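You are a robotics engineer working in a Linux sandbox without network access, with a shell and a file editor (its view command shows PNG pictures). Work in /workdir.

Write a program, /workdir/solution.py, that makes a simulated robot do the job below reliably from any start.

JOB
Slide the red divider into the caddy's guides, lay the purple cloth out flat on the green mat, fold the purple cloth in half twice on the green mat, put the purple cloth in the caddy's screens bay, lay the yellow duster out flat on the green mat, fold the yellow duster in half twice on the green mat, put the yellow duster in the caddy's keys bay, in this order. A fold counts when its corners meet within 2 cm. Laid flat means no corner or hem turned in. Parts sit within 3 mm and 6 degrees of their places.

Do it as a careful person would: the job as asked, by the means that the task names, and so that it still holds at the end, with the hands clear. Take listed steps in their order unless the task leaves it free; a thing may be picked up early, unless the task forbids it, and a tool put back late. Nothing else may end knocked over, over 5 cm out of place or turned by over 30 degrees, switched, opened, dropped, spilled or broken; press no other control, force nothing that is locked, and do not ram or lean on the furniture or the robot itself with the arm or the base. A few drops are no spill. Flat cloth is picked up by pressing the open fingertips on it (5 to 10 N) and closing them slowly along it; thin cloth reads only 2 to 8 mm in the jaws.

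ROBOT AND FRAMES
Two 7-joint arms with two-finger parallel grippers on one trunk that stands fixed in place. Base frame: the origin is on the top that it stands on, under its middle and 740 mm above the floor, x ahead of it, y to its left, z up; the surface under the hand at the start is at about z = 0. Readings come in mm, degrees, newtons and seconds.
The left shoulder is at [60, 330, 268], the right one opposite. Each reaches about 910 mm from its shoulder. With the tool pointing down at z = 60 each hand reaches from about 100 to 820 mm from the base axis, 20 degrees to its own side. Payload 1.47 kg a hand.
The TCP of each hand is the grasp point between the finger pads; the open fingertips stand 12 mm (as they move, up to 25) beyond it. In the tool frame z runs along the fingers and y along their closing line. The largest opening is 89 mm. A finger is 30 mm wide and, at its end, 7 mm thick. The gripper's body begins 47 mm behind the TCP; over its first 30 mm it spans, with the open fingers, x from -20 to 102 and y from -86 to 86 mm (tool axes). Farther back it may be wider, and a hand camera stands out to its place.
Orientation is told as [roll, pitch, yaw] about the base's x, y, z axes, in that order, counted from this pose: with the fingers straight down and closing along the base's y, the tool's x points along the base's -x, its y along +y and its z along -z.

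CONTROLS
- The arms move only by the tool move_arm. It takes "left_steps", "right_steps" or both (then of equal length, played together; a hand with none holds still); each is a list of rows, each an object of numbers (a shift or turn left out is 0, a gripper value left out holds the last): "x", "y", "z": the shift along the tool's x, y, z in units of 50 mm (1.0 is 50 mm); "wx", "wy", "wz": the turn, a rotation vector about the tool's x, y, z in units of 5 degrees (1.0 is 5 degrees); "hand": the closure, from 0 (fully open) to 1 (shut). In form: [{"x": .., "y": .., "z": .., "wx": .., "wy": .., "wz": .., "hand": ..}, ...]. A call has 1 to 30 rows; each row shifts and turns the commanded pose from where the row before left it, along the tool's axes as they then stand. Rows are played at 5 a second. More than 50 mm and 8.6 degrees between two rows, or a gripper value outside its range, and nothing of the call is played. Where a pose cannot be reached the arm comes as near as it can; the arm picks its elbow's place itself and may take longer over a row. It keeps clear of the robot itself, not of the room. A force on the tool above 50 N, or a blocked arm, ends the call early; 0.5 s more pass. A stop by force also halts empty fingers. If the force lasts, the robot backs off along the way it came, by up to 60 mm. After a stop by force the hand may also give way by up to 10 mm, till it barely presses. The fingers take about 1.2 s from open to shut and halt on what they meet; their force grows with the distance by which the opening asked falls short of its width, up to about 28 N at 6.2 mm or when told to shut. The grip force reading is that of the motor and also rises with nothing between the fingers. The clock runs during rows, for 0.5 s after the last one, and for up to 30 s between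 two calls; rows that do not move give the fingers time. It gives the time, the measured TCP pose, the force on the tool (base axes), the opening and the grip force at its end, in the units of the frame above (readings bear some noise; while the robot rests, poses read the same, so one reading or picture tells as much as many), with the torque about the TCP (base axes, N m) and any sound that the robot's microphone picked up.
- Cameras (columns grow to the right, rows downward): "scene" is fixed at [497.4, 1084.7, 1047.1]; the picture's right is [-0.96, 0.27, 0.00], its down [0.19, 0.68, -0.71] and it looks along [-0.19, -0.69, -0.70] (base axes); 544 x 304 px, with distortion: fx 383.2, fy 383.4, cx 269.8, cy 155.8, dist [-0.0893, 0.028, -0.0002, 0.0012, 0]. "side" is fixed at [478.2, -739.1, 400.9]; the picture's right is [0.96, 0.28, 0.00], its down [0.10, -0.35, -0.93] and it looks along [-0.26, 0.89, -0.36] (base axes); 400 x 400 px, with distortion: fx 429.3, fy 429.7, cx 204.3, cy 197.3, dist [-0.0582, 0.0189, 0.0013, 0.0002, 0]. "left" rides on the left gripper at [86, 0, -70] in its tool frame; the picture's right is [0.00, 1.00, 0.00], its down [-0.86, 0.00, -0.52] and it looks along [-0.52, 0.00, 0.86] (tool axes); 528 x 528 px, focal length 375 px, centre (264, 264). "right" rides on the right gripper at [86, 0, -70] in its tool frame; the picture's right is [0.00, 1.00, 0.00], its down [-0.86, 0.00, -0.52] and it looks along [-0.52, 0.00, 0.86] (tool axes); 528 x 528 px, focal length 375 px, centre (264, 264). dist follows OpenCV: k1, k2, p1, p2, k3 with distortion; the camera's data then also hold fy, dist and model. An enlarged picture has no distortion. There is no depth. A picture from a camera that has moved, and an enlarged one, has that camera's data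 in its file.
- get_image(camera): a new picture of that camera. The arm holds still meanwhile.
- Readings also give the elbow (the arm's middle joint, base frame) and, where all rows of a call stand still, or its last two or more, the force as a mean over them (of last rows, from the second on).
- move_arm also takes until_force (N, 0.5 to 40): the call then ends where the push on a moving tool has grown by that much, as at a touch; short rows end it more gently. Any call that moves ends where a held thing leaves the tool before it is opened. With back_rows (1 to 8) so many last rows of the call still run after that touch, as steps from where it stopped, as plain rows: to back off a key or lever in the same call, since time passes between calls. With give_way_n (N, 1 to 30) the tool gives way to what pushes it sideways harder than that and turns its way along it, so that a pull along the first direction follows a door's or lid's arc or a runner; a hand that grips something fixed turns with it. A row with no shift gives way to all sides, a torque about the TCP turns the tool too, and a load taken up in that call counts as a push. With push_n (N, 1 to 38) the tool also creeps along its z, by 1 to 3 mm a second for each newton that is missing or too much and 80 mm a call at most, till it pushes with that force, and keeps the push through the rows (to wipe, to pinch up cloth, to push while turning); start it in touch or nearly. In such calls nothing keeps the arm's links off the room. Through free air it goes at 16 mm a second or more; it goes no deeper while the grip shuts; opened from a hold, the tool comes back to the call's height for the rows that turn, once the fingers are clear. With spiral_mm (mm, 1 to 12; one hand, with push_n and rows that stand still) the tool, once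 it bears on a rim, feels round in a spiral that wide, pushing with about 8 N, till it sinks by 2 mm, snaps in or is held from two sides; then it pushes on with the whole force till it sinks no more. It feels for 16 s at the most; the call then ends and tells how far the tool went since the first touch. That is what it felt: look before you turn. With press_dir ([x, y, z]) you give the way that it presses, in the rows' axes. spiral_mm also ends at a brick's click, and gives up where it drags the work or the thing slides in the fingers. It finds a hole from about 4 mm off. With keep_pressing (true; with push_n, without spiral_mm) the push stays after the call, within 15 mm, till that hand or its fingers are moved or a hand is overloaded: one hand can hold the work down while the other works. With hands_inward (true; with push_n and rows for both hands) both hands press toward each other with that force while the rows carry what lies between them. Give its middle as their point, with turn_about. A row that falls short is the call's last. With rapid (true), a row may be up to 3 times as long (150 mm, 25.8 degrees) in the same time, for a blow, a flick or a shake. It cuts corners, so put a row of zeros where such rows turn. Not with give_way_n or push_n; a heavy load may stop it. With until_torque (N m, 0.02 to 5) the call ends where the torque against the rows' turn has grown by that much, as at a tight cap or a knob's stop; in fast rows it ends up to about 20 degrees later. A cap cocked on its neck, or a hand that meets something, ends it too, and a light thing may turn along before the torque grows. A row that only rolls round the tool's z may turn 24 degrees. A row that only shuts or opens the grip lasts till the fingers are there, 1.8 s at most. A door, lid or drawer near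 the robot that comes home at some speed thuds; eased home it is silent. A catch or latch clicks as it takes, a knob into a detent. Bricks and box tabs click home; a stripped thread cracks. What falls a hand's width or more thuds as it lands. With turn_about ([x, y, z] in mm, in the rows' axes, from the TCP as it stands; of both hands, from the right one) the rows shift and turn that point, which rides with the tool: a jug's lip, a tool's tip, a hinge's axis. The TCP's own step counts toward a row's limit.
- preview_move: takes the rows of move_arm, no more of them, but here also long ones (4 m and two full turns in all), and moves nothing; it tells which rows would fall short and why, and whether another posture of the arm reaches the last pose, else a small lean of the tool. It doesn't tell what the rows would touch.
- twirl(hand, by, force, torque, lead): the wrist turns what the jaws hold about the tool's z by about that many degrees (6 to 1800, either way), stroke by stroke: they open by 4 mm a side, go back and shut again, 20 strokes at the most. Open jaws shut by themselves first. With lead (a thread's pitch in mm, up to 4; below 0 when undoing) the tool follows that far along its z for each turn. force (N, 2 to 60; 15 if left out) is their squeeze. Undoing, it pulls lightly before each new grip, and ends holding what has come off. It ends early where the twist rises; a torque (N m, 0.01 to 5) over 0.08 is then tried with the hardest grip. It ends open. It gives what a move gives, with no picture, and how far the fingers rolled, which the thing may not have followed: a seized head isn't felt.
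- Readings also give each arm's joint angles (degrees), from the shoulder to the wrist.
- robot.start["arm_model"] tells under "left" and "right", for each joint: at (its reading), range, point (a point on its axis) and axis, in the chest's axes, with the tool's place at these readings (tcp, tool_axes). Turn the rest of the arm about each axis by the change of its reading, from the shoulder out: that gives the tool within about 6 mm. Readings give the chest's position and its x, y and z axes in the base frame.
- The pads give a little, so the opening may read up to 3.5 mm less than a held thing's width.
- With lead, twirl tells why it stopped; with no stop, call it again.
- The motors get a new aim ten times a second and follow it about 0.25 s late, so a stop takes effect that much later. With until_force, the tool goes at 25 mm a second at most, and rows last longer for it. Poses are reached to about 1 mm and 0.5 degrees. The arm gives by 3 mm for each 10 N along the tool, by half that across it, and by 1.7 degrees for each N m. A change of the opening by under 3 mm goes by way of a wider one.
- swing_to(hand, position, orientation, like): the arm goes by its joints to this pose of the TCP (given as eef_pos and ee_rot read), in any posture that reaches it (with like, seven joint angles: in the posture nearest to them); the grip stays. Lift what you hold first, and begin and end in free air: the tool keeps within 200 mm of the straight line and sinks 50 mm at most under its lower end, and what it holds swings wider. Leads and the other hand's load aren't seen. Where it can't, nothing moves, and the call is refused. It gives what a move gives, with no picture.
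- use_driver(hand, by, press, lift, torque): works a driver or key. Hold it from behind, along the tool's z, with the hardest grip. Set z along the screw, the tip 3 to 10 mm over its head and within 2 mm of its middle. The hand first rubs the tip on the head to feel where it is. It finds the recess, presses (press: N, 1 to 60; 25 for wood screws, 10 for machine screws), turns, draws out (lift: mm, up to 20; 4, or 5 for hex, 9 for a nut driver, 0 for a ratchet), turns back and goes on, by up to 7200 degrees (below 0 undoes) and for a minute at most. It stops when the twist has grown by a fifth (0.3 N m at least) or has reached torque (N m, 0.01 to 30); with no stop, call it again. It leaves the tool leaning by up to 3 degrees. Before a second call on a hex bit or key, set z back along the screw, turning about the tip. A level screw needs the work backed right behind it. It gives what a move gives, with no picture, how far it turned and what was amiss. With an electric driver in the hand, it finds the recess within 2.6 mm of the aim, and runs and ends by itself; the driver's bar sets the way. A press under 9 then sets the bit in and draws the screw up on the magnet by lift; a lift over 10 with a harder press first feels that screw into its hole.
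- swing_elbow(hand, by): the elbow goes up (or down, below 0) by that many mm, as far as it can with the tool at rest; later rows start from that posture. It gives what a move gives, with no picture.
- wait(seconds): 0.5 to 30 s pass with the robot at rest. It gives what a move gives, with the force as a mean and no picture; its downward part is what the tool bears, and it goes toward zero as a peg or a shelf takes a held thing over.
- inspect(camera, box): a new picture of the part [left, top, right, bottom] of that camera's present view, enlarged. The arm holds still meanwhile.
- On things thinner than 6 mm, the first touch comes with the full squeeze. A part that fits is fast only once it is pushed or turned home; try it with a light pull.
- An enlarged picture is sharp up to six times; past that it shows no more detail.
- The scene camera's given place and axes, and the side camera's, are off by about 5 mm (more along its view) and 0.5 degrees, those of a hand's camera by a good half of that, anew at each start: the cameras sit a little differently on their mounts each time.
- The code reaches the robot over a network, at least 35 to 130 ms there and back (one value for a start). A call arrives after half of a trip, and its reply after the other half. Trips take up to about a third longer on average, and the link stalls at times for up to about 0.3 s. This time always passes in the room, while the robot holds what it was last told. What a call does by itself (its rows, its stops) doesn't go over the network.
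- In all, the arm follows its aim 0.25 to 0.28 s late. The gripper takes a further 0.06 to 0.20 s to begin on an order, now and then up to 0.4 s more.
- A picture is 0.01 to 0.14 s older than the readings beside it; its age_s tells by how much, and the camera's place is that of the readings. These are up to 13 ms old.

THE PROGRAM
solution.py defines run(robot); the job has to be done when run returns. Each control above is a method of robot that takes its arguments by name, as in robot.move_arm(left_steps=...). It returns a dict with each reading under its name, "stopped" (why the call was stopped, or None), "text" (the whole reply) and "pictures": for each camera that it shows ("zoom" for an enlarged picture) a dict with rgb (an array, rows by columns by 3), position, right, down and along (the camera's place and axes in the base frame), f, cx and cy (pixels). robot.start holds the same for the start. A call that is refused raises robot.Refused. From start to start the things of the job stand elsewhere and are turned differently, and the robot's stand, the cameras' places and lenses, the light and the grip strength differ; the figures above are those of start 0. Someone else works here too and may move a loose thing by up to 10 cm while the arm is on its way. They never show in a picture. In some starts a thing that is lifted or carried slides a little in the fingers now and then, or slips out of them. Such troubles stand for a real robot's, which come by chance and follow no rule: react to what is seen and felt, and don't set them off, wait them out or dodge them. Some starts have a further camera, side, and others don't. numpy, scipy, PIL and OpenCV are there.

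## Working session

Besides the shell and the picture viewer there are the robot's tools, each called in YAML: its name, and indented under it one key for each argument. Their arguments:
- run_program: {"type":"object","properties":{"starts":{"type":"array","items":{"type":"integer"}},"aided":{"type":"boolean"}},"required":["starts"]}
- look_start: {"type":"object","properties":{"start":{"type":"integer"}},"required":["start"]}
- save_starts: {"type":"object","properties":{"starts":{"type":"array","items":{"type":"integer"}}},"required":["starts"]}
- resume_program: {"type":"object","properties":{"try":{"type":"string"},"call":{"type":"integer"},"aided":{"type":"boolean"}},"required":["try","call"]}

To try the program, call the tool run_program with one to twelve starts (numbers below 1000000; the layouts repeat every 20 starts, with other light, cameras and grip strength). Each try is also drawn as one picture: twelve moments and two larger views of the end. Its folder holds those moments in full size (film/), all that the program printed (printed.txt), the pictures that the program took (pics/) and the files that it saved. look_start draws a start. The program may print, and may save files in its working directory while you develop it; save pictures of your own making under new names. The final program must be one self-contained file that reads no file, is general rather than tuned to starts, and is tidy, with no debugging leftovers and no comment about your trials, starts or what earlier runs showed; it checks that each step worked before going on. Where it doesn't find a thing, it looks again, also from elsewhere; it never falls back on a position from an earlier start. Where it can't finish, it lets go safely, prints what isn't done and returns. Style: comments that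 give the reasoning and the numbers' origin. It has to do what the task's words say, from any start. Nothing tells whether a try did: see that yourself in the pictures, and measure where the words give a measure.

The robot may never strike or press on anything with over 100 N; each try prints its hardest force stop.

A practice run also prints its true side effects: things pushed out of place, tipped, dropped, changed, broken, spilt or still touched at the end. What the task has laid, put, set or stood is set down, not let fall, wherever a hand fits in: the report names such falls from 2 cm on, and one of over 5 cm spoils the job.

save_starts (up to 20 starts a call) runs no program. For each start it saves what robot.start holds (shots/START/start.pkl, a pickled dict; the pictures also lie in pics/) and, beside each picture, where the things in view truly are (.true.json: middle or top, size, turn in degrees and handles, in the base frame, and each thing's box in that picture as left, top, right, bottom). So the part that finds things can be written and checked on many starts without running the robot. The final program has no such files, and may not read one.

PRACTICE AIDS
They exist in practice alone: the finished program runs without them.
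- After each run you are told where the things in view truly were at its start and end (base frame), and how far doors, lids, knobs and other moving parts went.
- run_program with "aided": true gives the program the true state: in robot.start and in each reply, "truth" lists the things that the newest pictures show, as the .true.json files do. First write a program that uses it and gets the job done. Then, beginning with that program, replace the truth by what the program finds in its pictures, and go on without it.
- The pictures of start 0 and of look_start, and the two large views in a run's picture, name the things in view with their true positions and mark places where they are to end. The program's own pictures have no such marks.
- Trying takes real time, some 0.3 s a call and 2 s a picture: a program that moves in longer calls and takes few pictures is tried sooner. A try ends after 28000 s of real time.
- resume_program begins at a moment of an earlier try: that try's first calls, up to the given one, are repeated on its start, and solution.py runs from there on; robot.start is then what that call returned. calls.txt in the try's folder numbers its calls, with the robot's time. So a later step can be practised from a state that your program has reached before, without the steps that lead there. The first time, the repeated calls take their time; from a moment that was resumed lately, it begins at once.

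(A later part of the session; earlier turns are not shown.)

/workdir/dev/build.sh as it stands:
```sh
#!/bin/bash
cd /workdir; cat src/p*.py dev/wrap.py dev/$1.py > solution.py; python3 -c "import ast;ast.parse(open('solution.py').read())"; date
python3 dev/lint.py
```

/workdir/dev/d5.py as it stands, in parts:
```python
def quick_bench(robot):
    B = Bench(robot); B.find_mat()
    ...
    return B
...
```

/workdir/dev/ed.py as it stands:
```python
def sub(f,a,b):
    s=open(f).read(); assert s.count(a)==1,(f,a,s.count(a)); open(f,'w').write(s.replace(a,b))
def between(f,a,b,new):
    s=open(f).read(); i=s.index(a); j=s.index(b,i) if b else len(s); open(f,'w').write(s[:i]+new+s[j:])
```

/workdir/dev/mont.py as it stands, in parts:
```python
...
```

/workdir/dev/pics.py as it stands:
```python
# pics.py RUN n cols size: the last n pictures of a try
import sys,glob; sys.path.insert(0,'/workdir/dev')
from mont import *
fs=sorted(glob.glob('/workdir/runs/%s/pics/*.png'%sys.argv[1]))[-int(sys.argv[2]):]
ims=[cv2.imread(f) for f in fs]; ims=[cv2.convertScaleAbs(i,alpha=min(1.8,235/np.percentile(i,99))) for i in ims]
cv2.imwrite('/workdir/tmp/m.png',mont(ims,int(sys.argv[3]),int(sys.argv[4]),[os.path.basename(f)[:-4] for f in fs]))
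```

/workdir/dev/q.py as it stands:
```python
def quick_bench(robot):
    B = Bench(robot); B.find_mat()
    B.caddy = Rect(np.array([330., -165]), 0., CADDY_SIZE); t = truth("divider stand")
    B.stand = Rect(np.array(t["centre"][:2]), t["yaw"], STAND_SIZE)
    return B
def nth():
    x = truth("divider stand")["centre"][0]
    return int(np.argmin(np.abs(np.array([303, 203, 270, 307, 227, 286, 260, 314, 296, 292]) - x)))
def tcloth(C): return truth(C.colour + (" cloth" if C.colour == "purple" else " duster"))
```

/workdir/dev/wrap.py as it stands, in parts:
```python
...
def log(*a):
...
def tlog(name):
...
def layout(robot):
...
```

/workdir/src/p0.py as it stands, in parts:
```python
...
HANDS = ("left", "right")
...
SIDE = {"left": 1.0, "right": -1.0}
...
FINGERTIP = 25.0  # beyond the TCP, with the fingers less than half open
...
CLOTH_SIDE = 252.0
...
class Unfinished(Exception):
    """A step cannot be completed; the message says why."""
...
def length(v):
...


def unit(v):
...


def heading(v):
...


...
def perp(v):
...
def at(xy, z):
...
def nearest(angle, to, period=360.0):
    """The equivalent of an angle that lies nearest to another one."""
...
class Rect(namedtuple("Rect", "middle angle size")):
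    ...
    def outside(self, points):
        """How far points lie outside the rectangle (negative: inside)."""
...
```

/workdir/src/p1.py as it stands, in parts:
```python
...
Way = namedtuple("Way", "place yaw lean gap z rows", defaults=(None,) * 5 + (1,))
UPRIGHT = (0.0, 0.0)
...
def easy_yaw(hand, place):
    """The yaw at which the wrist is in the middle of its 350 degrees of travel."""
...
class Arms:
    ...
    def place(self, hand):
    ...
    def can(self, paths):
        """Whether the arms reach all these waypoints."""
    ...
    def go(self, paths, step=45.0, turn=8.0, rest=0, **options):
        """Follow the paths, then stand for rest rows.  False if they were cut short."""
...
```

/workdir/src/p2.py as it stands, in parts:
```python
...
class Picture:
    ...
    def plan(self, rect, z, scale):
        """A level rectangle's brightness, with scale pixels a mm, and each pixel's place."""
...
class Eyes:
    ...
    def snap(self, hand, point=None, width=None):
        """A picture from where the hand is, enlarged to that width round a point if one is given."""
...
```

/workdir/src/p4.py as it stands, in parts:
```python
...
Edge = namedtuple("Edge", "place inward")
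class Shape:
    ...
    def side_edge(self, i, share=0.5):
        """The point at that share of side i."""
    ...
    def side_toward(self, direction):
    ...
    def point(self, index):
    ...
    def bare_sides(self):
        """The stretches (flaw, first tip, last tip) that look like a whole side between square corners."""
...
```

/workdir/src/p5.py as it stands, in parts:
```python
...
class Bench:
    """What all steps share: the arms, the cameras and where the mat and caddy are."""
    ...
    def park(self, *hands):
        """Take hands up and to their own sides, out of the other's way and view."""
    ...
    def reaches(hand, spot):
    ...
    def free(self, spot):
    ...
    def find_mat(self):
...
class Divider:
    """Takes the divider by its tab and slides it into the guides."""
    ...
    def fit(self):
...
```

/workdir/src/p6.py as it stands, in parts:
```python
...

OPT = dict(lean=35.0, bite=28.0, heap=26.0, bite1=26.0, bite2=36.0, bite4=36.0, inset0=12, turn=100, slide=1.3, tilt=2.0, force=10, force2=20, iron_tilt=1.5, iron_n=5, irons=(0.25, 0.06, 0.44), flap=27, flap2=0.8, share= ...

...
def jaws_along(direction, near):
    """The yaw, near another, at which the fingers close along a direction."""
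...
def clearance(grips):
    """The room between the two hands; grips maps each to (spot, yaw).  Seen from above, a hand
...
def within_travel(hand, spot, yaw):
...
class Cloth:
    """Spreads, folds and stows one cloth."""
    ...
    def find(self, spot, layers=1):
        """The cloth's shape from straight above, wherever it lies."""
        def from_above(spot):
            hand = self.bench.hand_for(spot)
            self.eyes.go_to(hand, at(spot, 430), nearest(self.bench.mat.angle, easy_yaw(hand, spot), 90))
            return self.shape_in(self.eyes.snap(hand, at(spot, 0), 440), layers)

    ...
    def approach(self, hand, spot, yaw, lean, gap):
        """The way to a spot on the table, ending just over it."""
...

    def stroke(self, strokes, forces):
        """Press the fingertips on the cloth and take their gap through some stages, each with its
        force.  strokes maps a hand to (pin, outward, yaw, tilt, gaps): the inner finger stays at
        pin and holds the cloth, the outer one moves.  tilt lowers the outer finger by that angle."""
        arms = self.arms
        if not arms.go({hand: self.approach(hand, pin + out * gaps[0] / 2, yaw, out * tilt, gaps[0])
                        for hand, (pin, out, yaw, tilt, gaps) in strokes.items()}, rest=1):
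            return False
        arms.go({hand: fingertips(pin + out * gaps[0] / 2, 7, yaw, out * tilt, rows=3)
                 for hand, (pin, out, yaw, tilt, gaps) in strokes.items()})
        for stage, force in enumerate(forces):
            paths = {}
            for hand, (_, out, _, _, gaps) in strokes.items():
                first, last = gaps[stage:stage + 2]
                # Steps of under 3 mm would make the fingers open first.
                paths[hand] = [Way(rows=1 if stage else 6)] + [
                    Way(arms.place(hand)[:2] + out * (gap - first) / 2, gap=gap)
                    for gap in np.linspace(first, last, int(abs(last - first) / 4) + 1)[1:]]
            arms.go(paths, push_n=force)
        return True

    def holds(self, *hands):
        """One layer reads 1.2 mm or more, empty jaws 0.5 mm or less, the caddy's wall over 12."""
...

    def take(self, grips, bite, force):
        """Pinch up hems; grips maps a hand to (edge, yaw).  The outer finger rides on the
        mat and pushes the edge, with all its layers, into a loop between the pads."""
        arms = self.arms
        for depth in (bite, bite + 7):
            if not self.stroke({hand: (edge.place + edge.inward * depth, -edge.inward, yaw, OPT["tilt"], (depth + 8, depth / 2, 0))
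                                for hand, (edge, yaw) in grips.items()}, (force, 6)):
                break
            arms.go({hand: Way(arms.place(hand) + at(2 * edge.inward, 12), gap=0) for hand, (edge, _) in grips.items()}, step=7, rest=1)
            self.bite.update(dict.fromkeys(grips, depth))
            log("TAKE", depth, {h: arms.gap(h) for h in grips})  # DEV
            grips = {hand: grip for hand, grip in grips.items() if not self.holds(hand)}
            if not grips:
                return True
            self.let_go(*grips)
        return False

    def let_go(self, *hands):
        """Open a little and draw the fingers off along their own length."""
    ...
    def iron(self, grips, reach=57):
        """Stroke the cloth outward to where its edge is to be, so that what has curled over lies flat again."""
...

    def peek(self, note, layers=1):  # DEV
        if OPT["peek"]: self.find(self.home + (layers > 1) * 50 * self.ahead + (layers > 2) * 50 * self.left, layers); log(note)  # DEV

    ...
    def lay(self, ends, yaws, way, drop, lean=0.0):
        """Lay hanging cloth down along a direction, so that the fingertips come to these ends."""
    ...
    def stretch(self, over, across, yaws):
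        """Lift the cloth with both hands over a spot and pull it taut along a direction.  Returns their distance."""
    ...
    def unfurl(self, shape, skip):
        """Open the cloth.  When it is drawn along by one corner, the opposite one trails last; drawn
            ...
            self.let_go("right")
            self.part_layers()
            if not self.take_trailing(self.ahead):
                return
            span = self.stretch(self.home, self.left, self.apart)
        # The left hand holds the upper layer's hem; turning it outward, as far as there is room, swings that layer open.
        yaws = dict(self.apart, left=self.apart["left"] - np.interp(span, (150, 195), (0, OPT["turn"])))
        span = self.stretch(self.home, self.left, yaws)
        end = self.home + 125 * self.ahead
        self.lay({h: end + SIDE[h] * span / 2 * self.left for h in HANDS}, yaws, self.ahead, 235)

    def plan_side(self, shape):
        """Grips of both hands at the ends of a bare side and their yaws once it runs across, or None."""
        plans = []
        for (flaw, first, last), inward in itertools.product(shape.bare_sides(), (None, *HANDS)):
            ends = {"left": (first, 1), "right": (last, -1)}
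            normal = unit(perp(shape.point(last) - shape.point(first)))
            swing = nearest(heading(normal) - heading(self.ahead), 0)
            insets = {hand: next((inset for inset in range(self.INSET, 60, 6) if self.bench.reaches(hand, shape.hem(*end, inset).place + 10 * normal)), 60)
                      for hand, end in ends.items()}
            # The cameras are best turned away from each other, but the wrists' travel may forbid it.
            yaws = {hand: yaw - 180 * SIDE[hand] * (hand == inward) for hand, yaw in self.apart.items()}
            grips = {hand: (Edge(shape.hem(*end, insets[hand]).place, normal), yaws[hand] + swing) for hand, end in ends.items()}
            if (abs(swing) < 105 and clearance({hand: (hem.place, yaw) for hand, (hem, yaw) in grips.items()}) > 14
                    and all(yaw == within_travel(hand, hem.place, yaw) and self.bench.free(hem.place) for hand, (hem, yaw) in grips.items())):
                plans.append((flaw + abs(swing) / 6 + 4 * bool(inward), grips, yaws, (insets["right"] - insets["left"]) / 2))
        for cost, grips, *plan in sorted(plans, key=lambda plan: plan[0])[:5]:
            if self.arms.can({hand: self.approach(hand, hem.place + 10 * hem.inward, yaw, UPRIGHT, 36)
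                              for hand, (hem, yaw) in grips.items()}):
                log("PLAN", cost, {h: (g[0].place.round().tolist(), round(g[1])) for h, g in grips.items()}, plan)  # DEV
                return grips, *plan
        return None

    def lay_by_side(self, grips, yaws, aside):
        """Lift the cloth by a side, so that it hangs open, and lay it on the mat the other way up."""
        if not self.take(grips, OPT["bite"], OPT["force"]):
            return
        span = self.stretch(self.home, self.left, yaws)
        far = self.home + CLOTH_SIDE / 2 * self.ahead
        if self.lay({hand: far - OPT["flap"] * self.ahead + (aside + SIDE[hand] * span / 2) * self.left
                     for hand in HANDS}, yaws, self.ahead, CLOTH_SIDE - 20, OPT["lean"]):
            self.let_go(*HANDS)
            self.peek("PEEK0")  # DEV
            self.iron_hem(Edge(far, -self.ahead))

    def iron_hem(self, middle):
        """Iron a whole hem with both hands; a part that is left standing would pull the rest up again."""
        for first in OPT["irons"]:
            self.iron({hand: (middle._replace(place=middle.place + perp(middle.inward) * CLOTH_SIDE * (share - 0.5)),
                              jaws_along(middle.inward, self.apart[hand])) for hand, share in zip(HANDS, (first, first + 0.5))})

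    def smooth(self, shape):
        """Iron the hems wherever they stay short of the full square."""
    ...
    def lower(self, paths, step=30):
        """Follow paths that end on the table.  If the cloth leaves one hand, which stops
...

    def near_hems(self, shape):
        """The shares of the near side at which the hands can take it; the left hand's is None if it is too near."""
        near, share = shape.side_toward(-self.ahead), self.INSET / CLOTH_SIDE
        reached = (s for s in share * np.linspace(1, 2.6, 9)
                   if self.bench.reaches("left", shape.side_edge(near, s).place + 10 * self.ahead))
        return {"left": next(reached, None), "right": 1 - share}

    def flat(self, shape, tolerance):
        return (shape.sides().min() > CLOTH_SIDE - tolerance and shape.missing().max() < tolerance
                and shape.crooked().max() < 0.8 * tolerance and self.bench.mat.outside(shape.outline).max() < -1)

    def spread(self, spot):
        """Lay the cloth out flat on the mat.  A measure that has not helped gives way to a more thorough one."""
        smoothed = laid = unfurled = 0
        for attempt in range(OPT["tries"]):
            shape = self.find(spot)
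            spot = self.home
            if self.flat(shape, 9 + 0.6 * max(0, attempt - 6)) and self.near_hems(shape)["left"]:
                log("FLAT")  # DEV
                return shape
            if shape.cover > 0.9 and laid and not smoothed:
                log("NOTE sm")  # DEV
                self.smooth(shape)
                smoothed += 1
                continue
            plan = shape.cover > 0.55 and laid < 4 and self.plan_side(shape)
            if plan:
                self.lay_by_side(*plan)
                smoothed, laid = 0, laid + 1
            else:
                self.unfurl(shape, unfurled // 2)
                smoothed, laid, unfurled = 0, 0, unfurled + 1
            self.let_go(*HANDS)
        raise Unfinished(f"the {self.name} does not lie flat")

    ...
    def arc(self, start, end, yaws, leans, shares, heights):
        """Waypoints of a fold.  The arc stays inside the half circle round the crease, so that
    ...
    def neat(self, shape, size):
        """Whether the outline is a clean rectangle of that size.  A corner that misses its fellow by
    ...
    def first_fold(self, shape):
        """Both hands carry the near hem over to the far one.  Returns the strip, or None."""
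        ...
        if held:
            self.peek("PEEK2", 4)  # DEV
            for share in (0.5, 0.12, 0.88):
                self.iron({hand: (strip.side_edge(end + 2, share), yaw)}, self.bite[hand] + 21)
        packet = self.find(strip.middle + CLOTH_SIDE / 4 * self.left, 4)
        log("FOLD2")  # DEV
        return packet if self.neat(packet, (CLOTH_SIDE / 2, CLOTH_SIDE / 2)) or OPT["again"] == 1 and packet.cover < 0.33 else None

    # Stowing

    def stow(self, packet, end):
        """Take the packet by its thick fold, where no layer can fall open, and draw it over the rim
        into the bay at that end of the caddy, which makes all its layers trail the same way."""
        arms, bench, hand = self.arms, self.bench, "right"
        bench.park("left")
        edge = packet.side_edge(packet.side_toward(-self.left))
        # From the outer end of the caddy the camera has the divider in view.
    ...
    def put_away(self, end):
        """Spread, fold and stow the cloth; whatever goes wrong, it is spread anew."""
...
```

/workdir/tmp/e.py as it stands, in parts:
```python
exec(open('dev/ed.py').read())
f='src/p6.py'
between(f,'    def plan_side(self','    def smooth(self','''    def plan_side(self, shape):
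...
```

resume_program:
  try: "040_start21"
  call: 111
  aided: true

```text
start 21: the program ran to its end; ended at 265 s after 20 calls; force stops 0; side effects: screen cloth is still touched; picture: runs/043_start21/film.png
truly, at the start (base frame, mm): red divider middle [203.0, -25.0, 34.0], turned -8.0 degrees; purple cloth middle [248.0, 497.0, 20.0], its own corners [[263.0, 506.0, 1.0], [242.0, 410.0, 1.0], [242.0, 420.0, 2.0], [193.0, 580.0, 1.0]], 21% lying open; green mat top [320.0, 190.0, 2.0], turned 90.0 degrees; caddy's screens bay top [240.0, -165.0, 4.0], turned -90.0 degrees; yellow duster middle [456.0, 494.0, 20.0], its own corners [[497.0, 484.0, 1.0], [463.0, 382.0, 1.0], [393.0, 466.0, 38.0], [493.0, 584.0, 1.0]], 28% lying open; caddy's keys bay top [420.0, -165.0, 4.0], turned -90.0 degrees; cleaning caddy middle [330.0, -165.0, 23.0], turned -90.0 degrees; divider stand middle [203.0, -25.0, 11.0], turned -8.0 degrees
truly, at the end (base frame, mm): red divider middle [328.0, -165.0, 33.0], turned 90.0 degrees; purple cloth middle [387.0, 174.0, 21.0], its own corners [[349.0, 114.0, 87.0], [344.0, 112.0, 85.0], [334.0, 280.0, 20.0], [333.0, 288.0, 3.0]], 37% lying open; green mat top [320.0, 190.0, 2.0], turned 90.0 degrees; caddy's screens bay top [238.0, -164.0, 4.0], turned -90.0 degrees; yellow duster middle [456.0, 494.0, 20.0], its own corners [[497.0, 484.0, 1.0], [463.0, 382.0, 1.0], [393.0, 466.0, 38.0], [493.0, 584.0, 1.0]], 28% lying open; caddy's keys bay top [418.0, -165.0, 4.0], turned -90.0 degrees; divider stand middle [203.0, -25.0, 11.0], turned -8.0 degrees; cleaning caddy middle [328.0, -164.0, 23.0], turned -90.0 degrees; lead plug middle [260.0, -408.0, 7.0], turned 0.0 degrees; lead plug middle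 [296.0, -428.0, 7.0], turned 0.0 degrees; lead plug middle [188.0, -398.0, 7.0], turned 0.0 degrees; lead plug middle [224.0, -448.0, 7.0], turned 0.0 degrees; lead plug middle [152.0, -458.0, 7.0], turned 0.0 degrees
```

```bash
cd /workdir; cat runs/043_start21/log.txt | cut -c1-200;  python3 dev/pics.py 043_start21 8 4 440
```

```text
  mv#3 3 t=246.4 T=1 l [ 322.8  165.9  336.1 -180.1  -19.     0.4] e[ 0.3 -0.1  0.3] F[-0.2  0.3 -0.2] o88.7   
   TRUTH k004 [[325, 32, 3], [326, 33, 4], [337, 283, 20], [333, 288, 3]] open 0.50 top 20.0
SHAPE k004 cover 0.51 corners [[331, 287], [324, 32], [450, 33], [459, 284]] sides [255.2 126.3 251.5 127.7] missing [3.9 3.6 1.9 1.9] crooked [1.6 1.2 2.  1.8]
  mv#5 28 t=252.7 T=6 l [ 380.2   45.4   44.9 -359.7    0.1   -1.9] e[-0.3 -0.1  1.9] F[-0.7  0.4  0.4] o43.8   
   TRUTH k006 [[325, 32, 3], [326, 33, 4], [337, 283, 20], [333, 288, 3]] open 0.50 top 20.0
  mv#7 3 t=253.9 T=8 l [ 378.9   45.6   30.4 -359.6    0.1   -1.9] e[-1.6  0.1 -1.6] F[0.2 0.5 0.3] o43.8   
   TRUTH k008 [[325, 32, 3], [326, 33, 4], [337, 283, 20], [333, 288, 3]] open 0.50 top 20.0
  mv#9 9 t=256.4 T=15 l [ 379.5   47.    27.4 -359.8    0.    -1.6] e[-1.  -5.5 -4.6] F[-3.1 -3.6 18.6] o30.5 {'push_n': 20}  
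   TRUTH k010 [[325, 32, 3], [328, 29, 4], [336, 280, 20], [333, 288, 3]] open 0.50 top 20.0
  mv#11 4 t=257.8 T=19 l [ 379.6   54.7   27.7 -360.    -0.3   -1.7] e[-0.9 -3.8  0.3] F[-3.5  1.  20.1] o17.3 {'push_n': 20}  
   TRUTH k012 [[336, 37, 10], [337, 42, 12], [336, 279, 20], [333, 288, 3]] open 0.48 top 21.0
  mv#13 5 t=259.5 T=26 l [ 380.1   65.4   28.4 -359.9   -0.1   -1.8] e[-0.4 -2.1  0.7] F[ 0.3 -2.1  3.7] o2.9 {'push_n': 6}  
   TRUTH k014 [[350, 63, 29], [344, 61, 26], [334, 279, 20], [333, 288, 3]] open 0.45 top 31.0
  mv#15 3 t=260.7 T=30 l [ 378.1   69.8   36.3 -359.9   -0.1   -1.8] e[-2.3  0.3 -4.1] F[ 0.   1.2 -0.5] o2.9   
   TRUTH k016 [[349, 67, 37], [342, 65, 34], [334, 280, 20], [333, 288, 3]] open 0.45 top 38.0
  mv#17 5 t=262.4 T=35 l [ 379.2   79.2   61.9 -359.9    0.3   -1.9] e[ 1.1 -0.6  0.6] F[ 0.6 -0.7  0. ] o2.9   
   TRUTH k018 [[348, 75, 62], [343, 74, 60], [334, 279, 20], [333, 288, 3]] open 0.43 top 62.0
  mv#19 8 t=264.6 T=42 l [ 379.1  118.5   87.4 -359.9    0.2   -1.9] e[ 1.1 -1.3  1.1] F[0.2 0.  0.1] o2.9   
   TRUTH k020 [[349, 114, 87], [344, 112, 85], [334, 280, 20], [333, 288, 3]] open 0.37 top 87.0
END real 42.7
```

View /workdir/tmp/m.png

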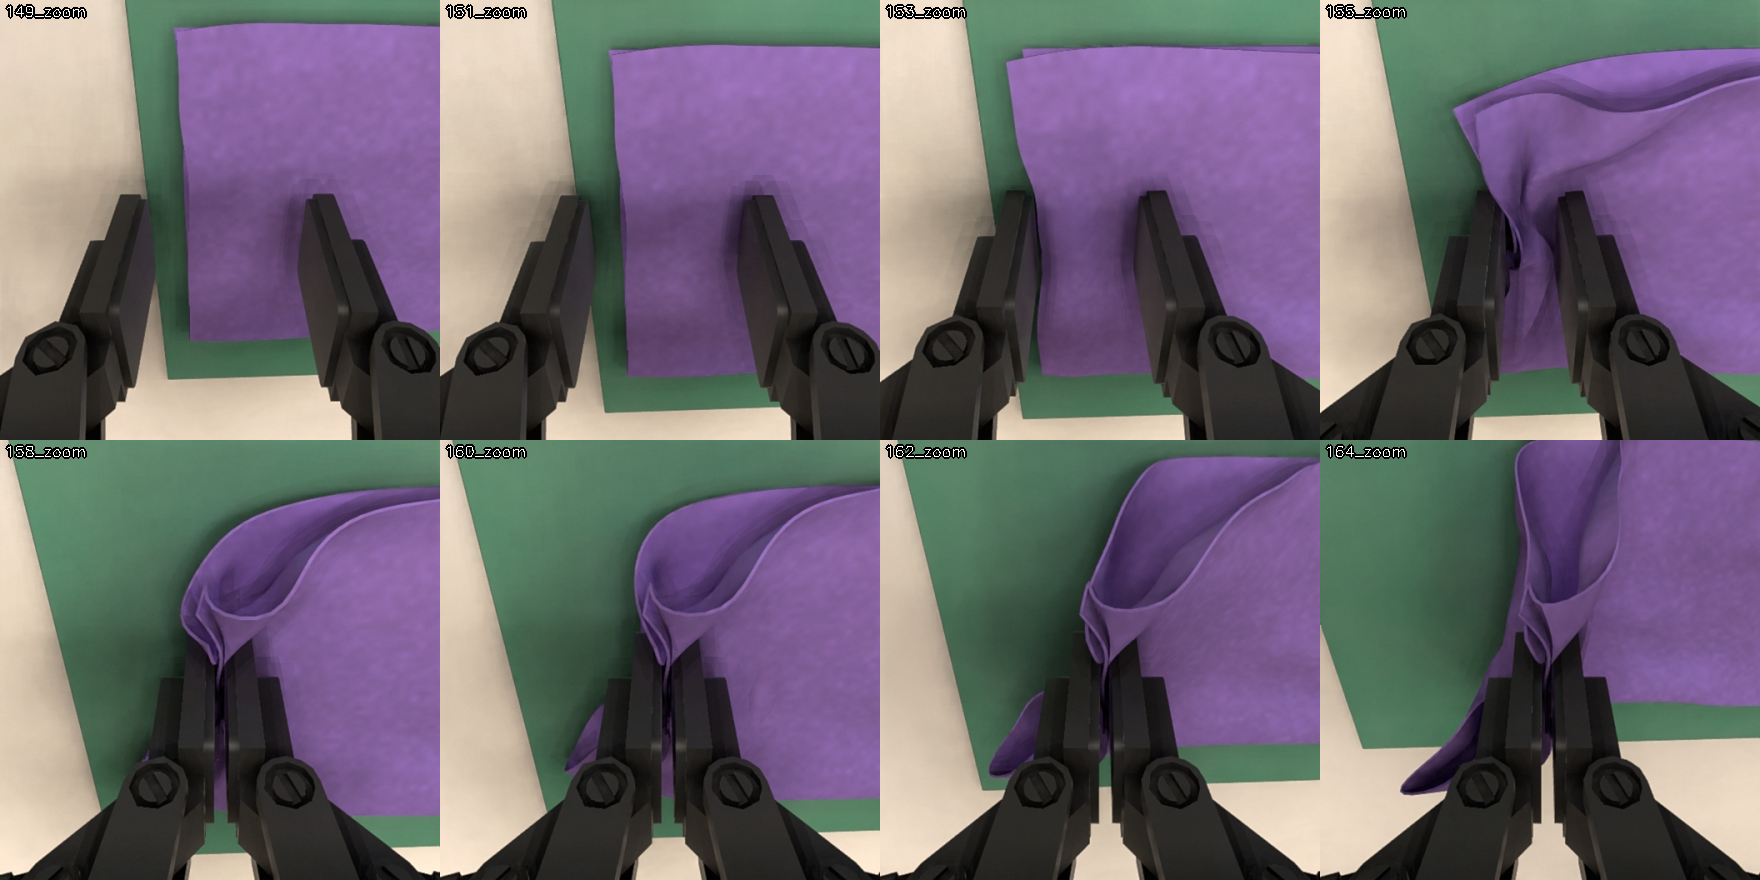

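```bash
cd /workdir && grep -n -A14 "def lies_at" old/src3/p6.py; grep -n -B8 -A10 "self.lies_at" old/src3/p6.py; grep -n -A32 "def corner_seen" old/src3/p*.py | cut -c1-190; grep -n -A16 "def shift" old/src2/p6.py
```

```text
353:    def lies_at(self, hand, spot):
354-        """Whether that hand's camera sees cloth on the mat at a spot."""
355-        picture = self.eyes.snap(hand)
356-        tlog(self.colour)  # DEV
357-        pixel = picture.pixels(at(spot, MAT_TOP)).astype(np.float32)
358-        return cv2.getRectSubPix(picture.score(self.colour), (5, 5), tuple(pixel)).mean() > 0
359-
360-    def second_fold(self, strip):
361-        """The left hand carries the strip's right end over to its left end.  Two hands have no room
362-        there; it holds near the loose corners, since the creased side is stiff enough to follow.
363-        Returns the packet, or None."""
364-        arms, hand = self.arms, "left"
365-        for bite in (OPT["bite2"], OPT["bite2"] + 4, OPT["bite2"] + 8):
366-            self.bench.park("right")
367-            end = strip.side_toward(-self.left)
369-            yaw = jaws_along(tip.inward, easy_yaw(hand, strip.middle))
370-            if not self.take({hand: (tip, yaw)}, bite):
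371-                return None
372-            start = arms.place(hand)[:2]
373-            course = (start, goal.place + goal.inward * OPT["flap2"] * self.bite[hand],
374-                      (yaw, jaws_along(goal.inward, yaw)), (np.zeros(2), -goal.inward * OPT["lean"]))
375-            arms.go({hand: self.arc(*course, (0.2,))}, step=18, rest=1)
376-            # The opening does not tell one layer from two, but a layer left behind can be seen.
377:            if self.holds(hand) and not self.lies_at(hand, strip.side_tip(end, 0.92).place + 10 * tip.inward):
378-                break
379-            log("LEFT BEHIND")  # DEV
380-            self.lower({hand: [fingertips(tip.place + 0.8 * bite * tip.inward, MAT_TOP + 10, yaw, -tip.inward * OPT["lean"])]}, 15)
381-            self.let_go(hand)
382-            self.iron(tip.place, tip.inward, bite + 21)
383-            strip = self.find(strip.middle, 2)
384-            if not self.neat(strip, (CLOTH_SIDE / 2, CLOTH_SIDE)):
385-                return None
386-        else:
387-            return None
old/src3/p6.py:291:    def corner_seen(self, hand, goal):
old/src3/p6.py-292-        """Where a lying corner is now, seen from the hand that comes to it."""
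old/src3/p6.py-293-        picture = self.eyes.snap(hand)
old/src3/p6.py-294-        tlog(self.colour)  # DEV
old/src3/p6.py-295-        blobs = picture.blobs(self.colour, MAT_TOP + 2, 200)
old/src3/p6.py-296-        points = picture.on_level(np.vstack(blobs), MAT_TOP + 2) if blobs else np.zeros((0, 2))
old/src3/p6.py-297-        points = points[np.linalg.norm(points - goal.place, axis=1) < 45]
old/src3/p6.py-298-        log("GOAL", hand, goal.place, points[np.argmin(points @ goal.inward)] if len(points) else None)  # DEV
old/src3/p6.py-299-        return goal._replace(place=points[np.argmin(points @ goal.inward)]) if len(points) else goal
old/src3/p6.py-300-
old/src3/p6.py-301-    def arc(self, start, end, yaws, leans, shares):
old/src3/p6.py-302-        """Waypoints of a fold.  The arc stays inside the half circle round the crease, so that
old/src3/p6.py-303-        the half that is carried hangs slack and does not pull at the half that lies."""
old/src3/p6.py-304-        return [fingertips(start + (end - start) * f, MAT_TOP + 8 + 3 * f + length(end - start) * np.interp(abs(f - 0.5), (0, 0.25, 0.5), (0.37, 0.24, 0)),
old/src3/p6.py-305-                           np.interp(f, (0, 1), yaws), leans[f > 0.5] * abs(2 * f - 1)) for f in shares]
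old/src3/p6.py-306-
old/src3/p6.py-307-    def neat(self, shape, size):
old/src3/p6.py-308-        """Whether the outline is a clean rectangle of that size.  A corner that misses its fellow by
old/src3/p6.py-309-        2 cm makes it 2 cm longer along the crease or 1 cm wider across it, or leaves a hem crooked."""
old/src3/p6.py-310-        excess = np.sort(shape.sides()) - np.repeat(size, 2)
old/src3/p6.py-311-        log("NEAT", excess, shape.missing().max(), shape.crooked().max())  # DEV
old/src3/p6.py-312-        return (-12 < excess.min() and np.all(excess < np.repeat(size, 2) * 0.025 + 5.5)
old/src3/p6.py-313-                and shape.missing().max() < 12 and shape.crooked().max() < 7)
old/src3/p6.py-314-
old/src3/p6.py-315-    def first_fold(self, shape):
old/src3/p6.py-316-        """Both hands carry the near corners over to the far ones.  Returns the strip, or None."""
old/src3/p6.py-317-        arms = self.arms
old/src3/p6.py-318-        near = shape.side_toward(-self.ahead)
old/src3/p6.py-319-        back = -self.ahead * max(0, (shape.middle - self.bench.mat.middle) @ self.ahead - 12)
old/src3/p6.py-320-        grips, goals, yaws = {}, {}, {}
old/src3/p6.py-321-        for hand, start, goal in (("left", near, near - 1), ("right", near + 1, near + 2)):
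old/src3/p6.py-322-            tip, goal = shape.corner_tip(start), shape.corner_tip(goal)
old/src3/p6.py-323-            # With the cameras on the outer sides, the carried half does not hide the far corners.
133:    def shift(self, shape, by):
134-        """Slide the spread cloth.  It is drawn by its leading part, since pushing would crumple it."""
135-        spot = shape.middle + 0.2 * CLOTH_SIDE * unit(by)
136-        hand = self.bench.hand_for(spot)
137-        log("SHIFT", by)  # DEV
138-        self.arms.go({hand: self.approach(hand, spot, jaws_along(perp(by), easy_yaw(hand, spot)), UPRIGHT, 50)})
139-        # The fingertips grip it no better than the mat does, so it follows about half way.
140-        self.arms.go({hand: [Way(rows=8), Way(spot + unit(by) * min(1.8 * length(by) + 10, 90))]}, step=6, push_n=4)
141-        self.arms.go({hand: Way(z=100)})
142-        return self.find(shape.middle + by)
143-
144-    def within_reach(self, shape):
145-        """Slide the spread cloth ahead if the left hand cannot get at one of its corners."""
146-        lack = NEAREST_REACH + 4 - np.linalg.norm(shape.corners - SHOULDER["left"], axis=1).min()
147-        return self.shift(shape, (lack + 6) * self.ahead) if lack > 0 else shape
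148-
149-    # Spreading
```

```bash
cd /workdir && python3 - <<'E'
exec(open('dev/ed.py').read())
f='src/p6.py'
sub(f,'flap2=0.8, share=0.55,','flap2=0.6, grip2=48, lead=5, lead4=5, irons2=(0.5, 0.12, 0.88), lean2=35,')
sub(f,'turn=100,','turn=70,')
sub(f,'''    def stroke(self, strokes, forces):''','''    def stroke(self, strokes, forces, lead=0.0):''')
sub(f,'''                first, last = gaps[stage:stage + 2]
''','''                first, last = gaps[stage:stage + 2]
                start = arms.place(hand)[:2] - out * lead * (stage == 0)
''')
sub(f,'Way(arms.place(hand)[:2] + out * (gap - first) / 2, gap=gap)','Way(start + out * (gap - first) / 2, gap=gap)')
sub(f,'def take(self, grips, bite, force):','def take(self, grips, bite, force, lead=0.0):')
sub(f,'(force, 6)):','(force, 6), lead):')
sub(f,'end = self.home + 125 * self.ahead','end = self.home + 110 * self.ahead')
between(f,'    def plan_side(','    def iron_hem(','''    def side_plans(self, shape):
        """Grips of both hands at the ends of a bare side, their yaws once it runs across and how
        far they are off its middle; the best come first."""
        plans = []
        for (flaw, first, last), inward in itertools.product(shape.bare_sides(), (None, *HANDS)):
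            ends = {"left": (first, 1), "right": (last, -1)}
            normal = unit(perp(shape.point(last) - shape.point(first)))
            swing = nearest(heading(normal) - heading(self.ahead), 0)
            insets = {hand: next((inset for inset in range(self.INSET, 60, 6) if self.bench.reaches(hand, shape.hem(*end, inset).place + 10 * normal)), 60)
                      for hand, end in ends.items()}
            # The cameras are best turned away from each other, but the wrists' travel may forbid it.
            yaws = {hand: yaw - 180 * SIDE[hand] * (hand == inward) for hand, yaw in self.apart.items()}
            grips = {hand: (Edge(shape.hem(*end, insets[hand]).place, normal), yaws[hand] + swing) for hand, end in ends.items()}
            if (abs(swing) < 105 and clearance({hand: (hem.place, yaw) for hand, (hem, yaw) in grips.items()}) > 14
                    and all(yaw == within_travel(hand, hem.place, yaw) and self.bench.free(hem.place) for hand, (hem, yaw) in grips.items())):
                cost = flaw + abs(swing + 20) / 8 + 4 * bool(inward) + sum(insets.values()) / 2
                plans.append((cost, grips, yaws, (insets["right"] - insets["left"]) / 2))
        return [plan[1:] for plan in sorted(plans, key=lambda plan: plan[0])[:5]]

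    def lay_by_side(self, shape):
        """Lift the cloth by a side, so that it hangs open, and lay it on the mat the other way up.
        False if no side can be taken."""
        for grips, yaws, aside in self.side_plans(shape):
            if self.arms.can({hand: self.approach(hand, hem.place + 10 * hem.inward, yaw, UPRIGHT, 36)
                              for hand, (hem, yaw) in grips.items()}):
                log("PLAN", {h: (g[0].place.round().tolist(), round(g[1])) for h, g in grips.items()}, aside)  # DEV
                if self.take(grips, OPT["bite"], OPT["force"]):
                    break
                self.let_go(*HANDS)
        else:
            return False
        span = self.stretch(self.home, self.left, yaws)
        far = self.home + CLOTH_SIDE / 2 * self.ahead
        if self.lay({hand: far - OPT["flap"] * self.ahead + (aside + SIDE[hand] * span / 2) * self.left
                     for hand in HANDS}, yaws, self.ahead, CLOTH_SIDE - 20, OPT["lean"]):
            self.let_go(*HANDS)
            self.iron_hem(Edge(far, -self.ahead))
        return True

''')
between(f,'    def near_hems(','    def flat(','')
sub(f,'self.bench.mat.outside(shape.outline).max() < -1)','self.bench.mat.outside(shape.outline).max() < 1)')
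between(f,'            if self.flat(shape, 9','            self.let_go(*HANDS)\n        raise Unfinished(f"the {self.name} does not lie flat','''            if self.flat(shape, 9 + 0.6 * max(0, attempt - 6)):
                log("FLAT")  # DEV
                return shape
            if shape.cover > 0.9 and laid and not smoothed:
                log("NOTE sm")  # DEV
                self.smooth(shape)
                smoothed += 1
            elif shape.cover > 0.55 and laid < 4 and self.lay_by_side(shape):
                smoothed, laid = 0, laid + 1
            else:
                self.unfurl(shape, unfurled // 2)
                smoothed, laid, unfurled = 0, 0, unfurled + 1
''')
between(f,'    def first_fold(','    # Stowing','''    def first_fold(self, shape):
        """Both hands pinch up the middle line until the halves hang together, and lay them
        down ahead.  No hem is touched, so none curls.  Returns the strip, or None."""
        sides = {hand: shape.side_edge(shape.side_toward(SIDE[hand] * self.left)) for hand in HANDS}
        grips = {hand: (Edge(side.place + 40 * side.inward, np.zeros(2)), jaws_along(perp(side.inward), self.apart[hand]))
                 for hand, side in sides.items()}
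        end = self.bench.mat.middle + 85 * self.ahead
        if self.take(grips, 32, 8):
            span = length(self.arms.place("left") - self.arms.place("right"))
            self.arms.go({hand: Way(z=CLOTH_SIDE / 2 + FINGERTIP) for hand in HANDS}, step=15, rest=1)
            self.lay({hand: end + SIDE[hand] * span / 2 * self.left for hand in HANDS}, self.apart, self.ahead, CLOTH_SIDE / 2 - 20, OPT["lean"])
        self.let_go(*HANDS)
        strip = self.find(end - 45 * self.ahead, 2)
        log("FOLD1")  # DEV
        return strip if self.neat(strip, (CLOTH_SIDE / 2, CLOTH_SIDE)) or OPT["again"] == 1 and strip.cover < 0.56 else None

    def second_fold(self, strip):
        """The left hand carries the strip's right end over to its left end.  Two hands have no room
        there; it holds near the middle, and the cloth is stiff enough for the corners to follow.
        Returns the packet, or None."""
        arms, hand = self.arms, "left"
        self.bench.park("right")
        end = strip.side_toward(-self.left)
        share = OPT["grip2"] / 126
        hem, goal = strip.side_edge(end, share), strip.side_edge(end + 2, 1 - share)
        yaw = jaws_along(hem.inward, easy_yaw(hand, strip.middle))
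        if not self.take({hand: (hem, yaw)}, OPT["bite2"], OPT["force2"], OPT["lead"]):
            return None
        if OPT["peek"]: self.eyes.snap(hand, arms.place(hand) - (0, 0, 20), 150); tlog(self.colour); log("JAWS k%03d" % CALLS[0])  # DEV
        self.lower({hand: self.arc(arms.place(hand)[:2], goal.place + goal.inward * OPT["flap2"] * self.bite[hand],
                                   (yaw, jaws_along(goal.inward, yaw)), (np.zeros(2), -goal.inward * OPT["lean2"]), (0.25, 0.5, 0.75, 1), OPT["arc2"])}, 18)
        held = self.holds(hand)
        self.let_go(hand)
        if held:
            if OPT["peek"]: self.find(strip.middle + CLOTH_SIDE / 4 * self.left, 4); log("PEEK2")  # DEV
            for share in OPT["irons2"]:
                self.iron({hand: (strip.side_edge(end + 2, share), yaw)}, self.bite[hand] + 21)
        packet = self.find(strip.middle + CLOTH_SIDE / 4 * self.left, 4)
        log("FOLD2")  # DEV
        return packet if self.neat(packet, (CLOTH_SIDE / 2, CLOTH_SIDE / 2)) or OPT["again"] == 1 and packet.cover < 0.33 else None

''')
between(f,'    def peek(','    # Spreading','')
sub(f,'self.eyes.snap(hand, at(spot, 0), 440), layers)','self.eyes.snap(hand, at(spot, 0), 440 if layers < 4 else 260), layers)')
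E
cat > dev/b5.py <<'E'
def dev_run(robot):
    n = layout(robot)
    B = Bench(robot); B.find_mat(); Divider(B).fit()
    for j, (colour, end) in enumerate((("purple", -1), ("yellow", 1))):
        k = n + 5 * j
        o = dict(lead=(4, 9)[k % 2], force2=(10, 20)[k // 2 % 2], grip2=(36, 46, 56)[k % 3], bite2=(34., 42.)[(k // 4 + j) % 2], lead4=(0, 6)[(k // 3) % 2])
        OPT.update(o, tries=6); log("OPT", *o.values())
        Cloth(B, colour, colour).put_away(end); log("DONE")
E
cat dev/q.py dev/b5.py > dev/d5.py; dev/build.sh d5
```

```text
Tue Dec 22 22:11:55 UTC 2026
attr? from_matrix 463
attr? from_matrix 181
unused ['quick_bench', 'nth', 'tcloth']
opt {'lead4', 'arc'}
```

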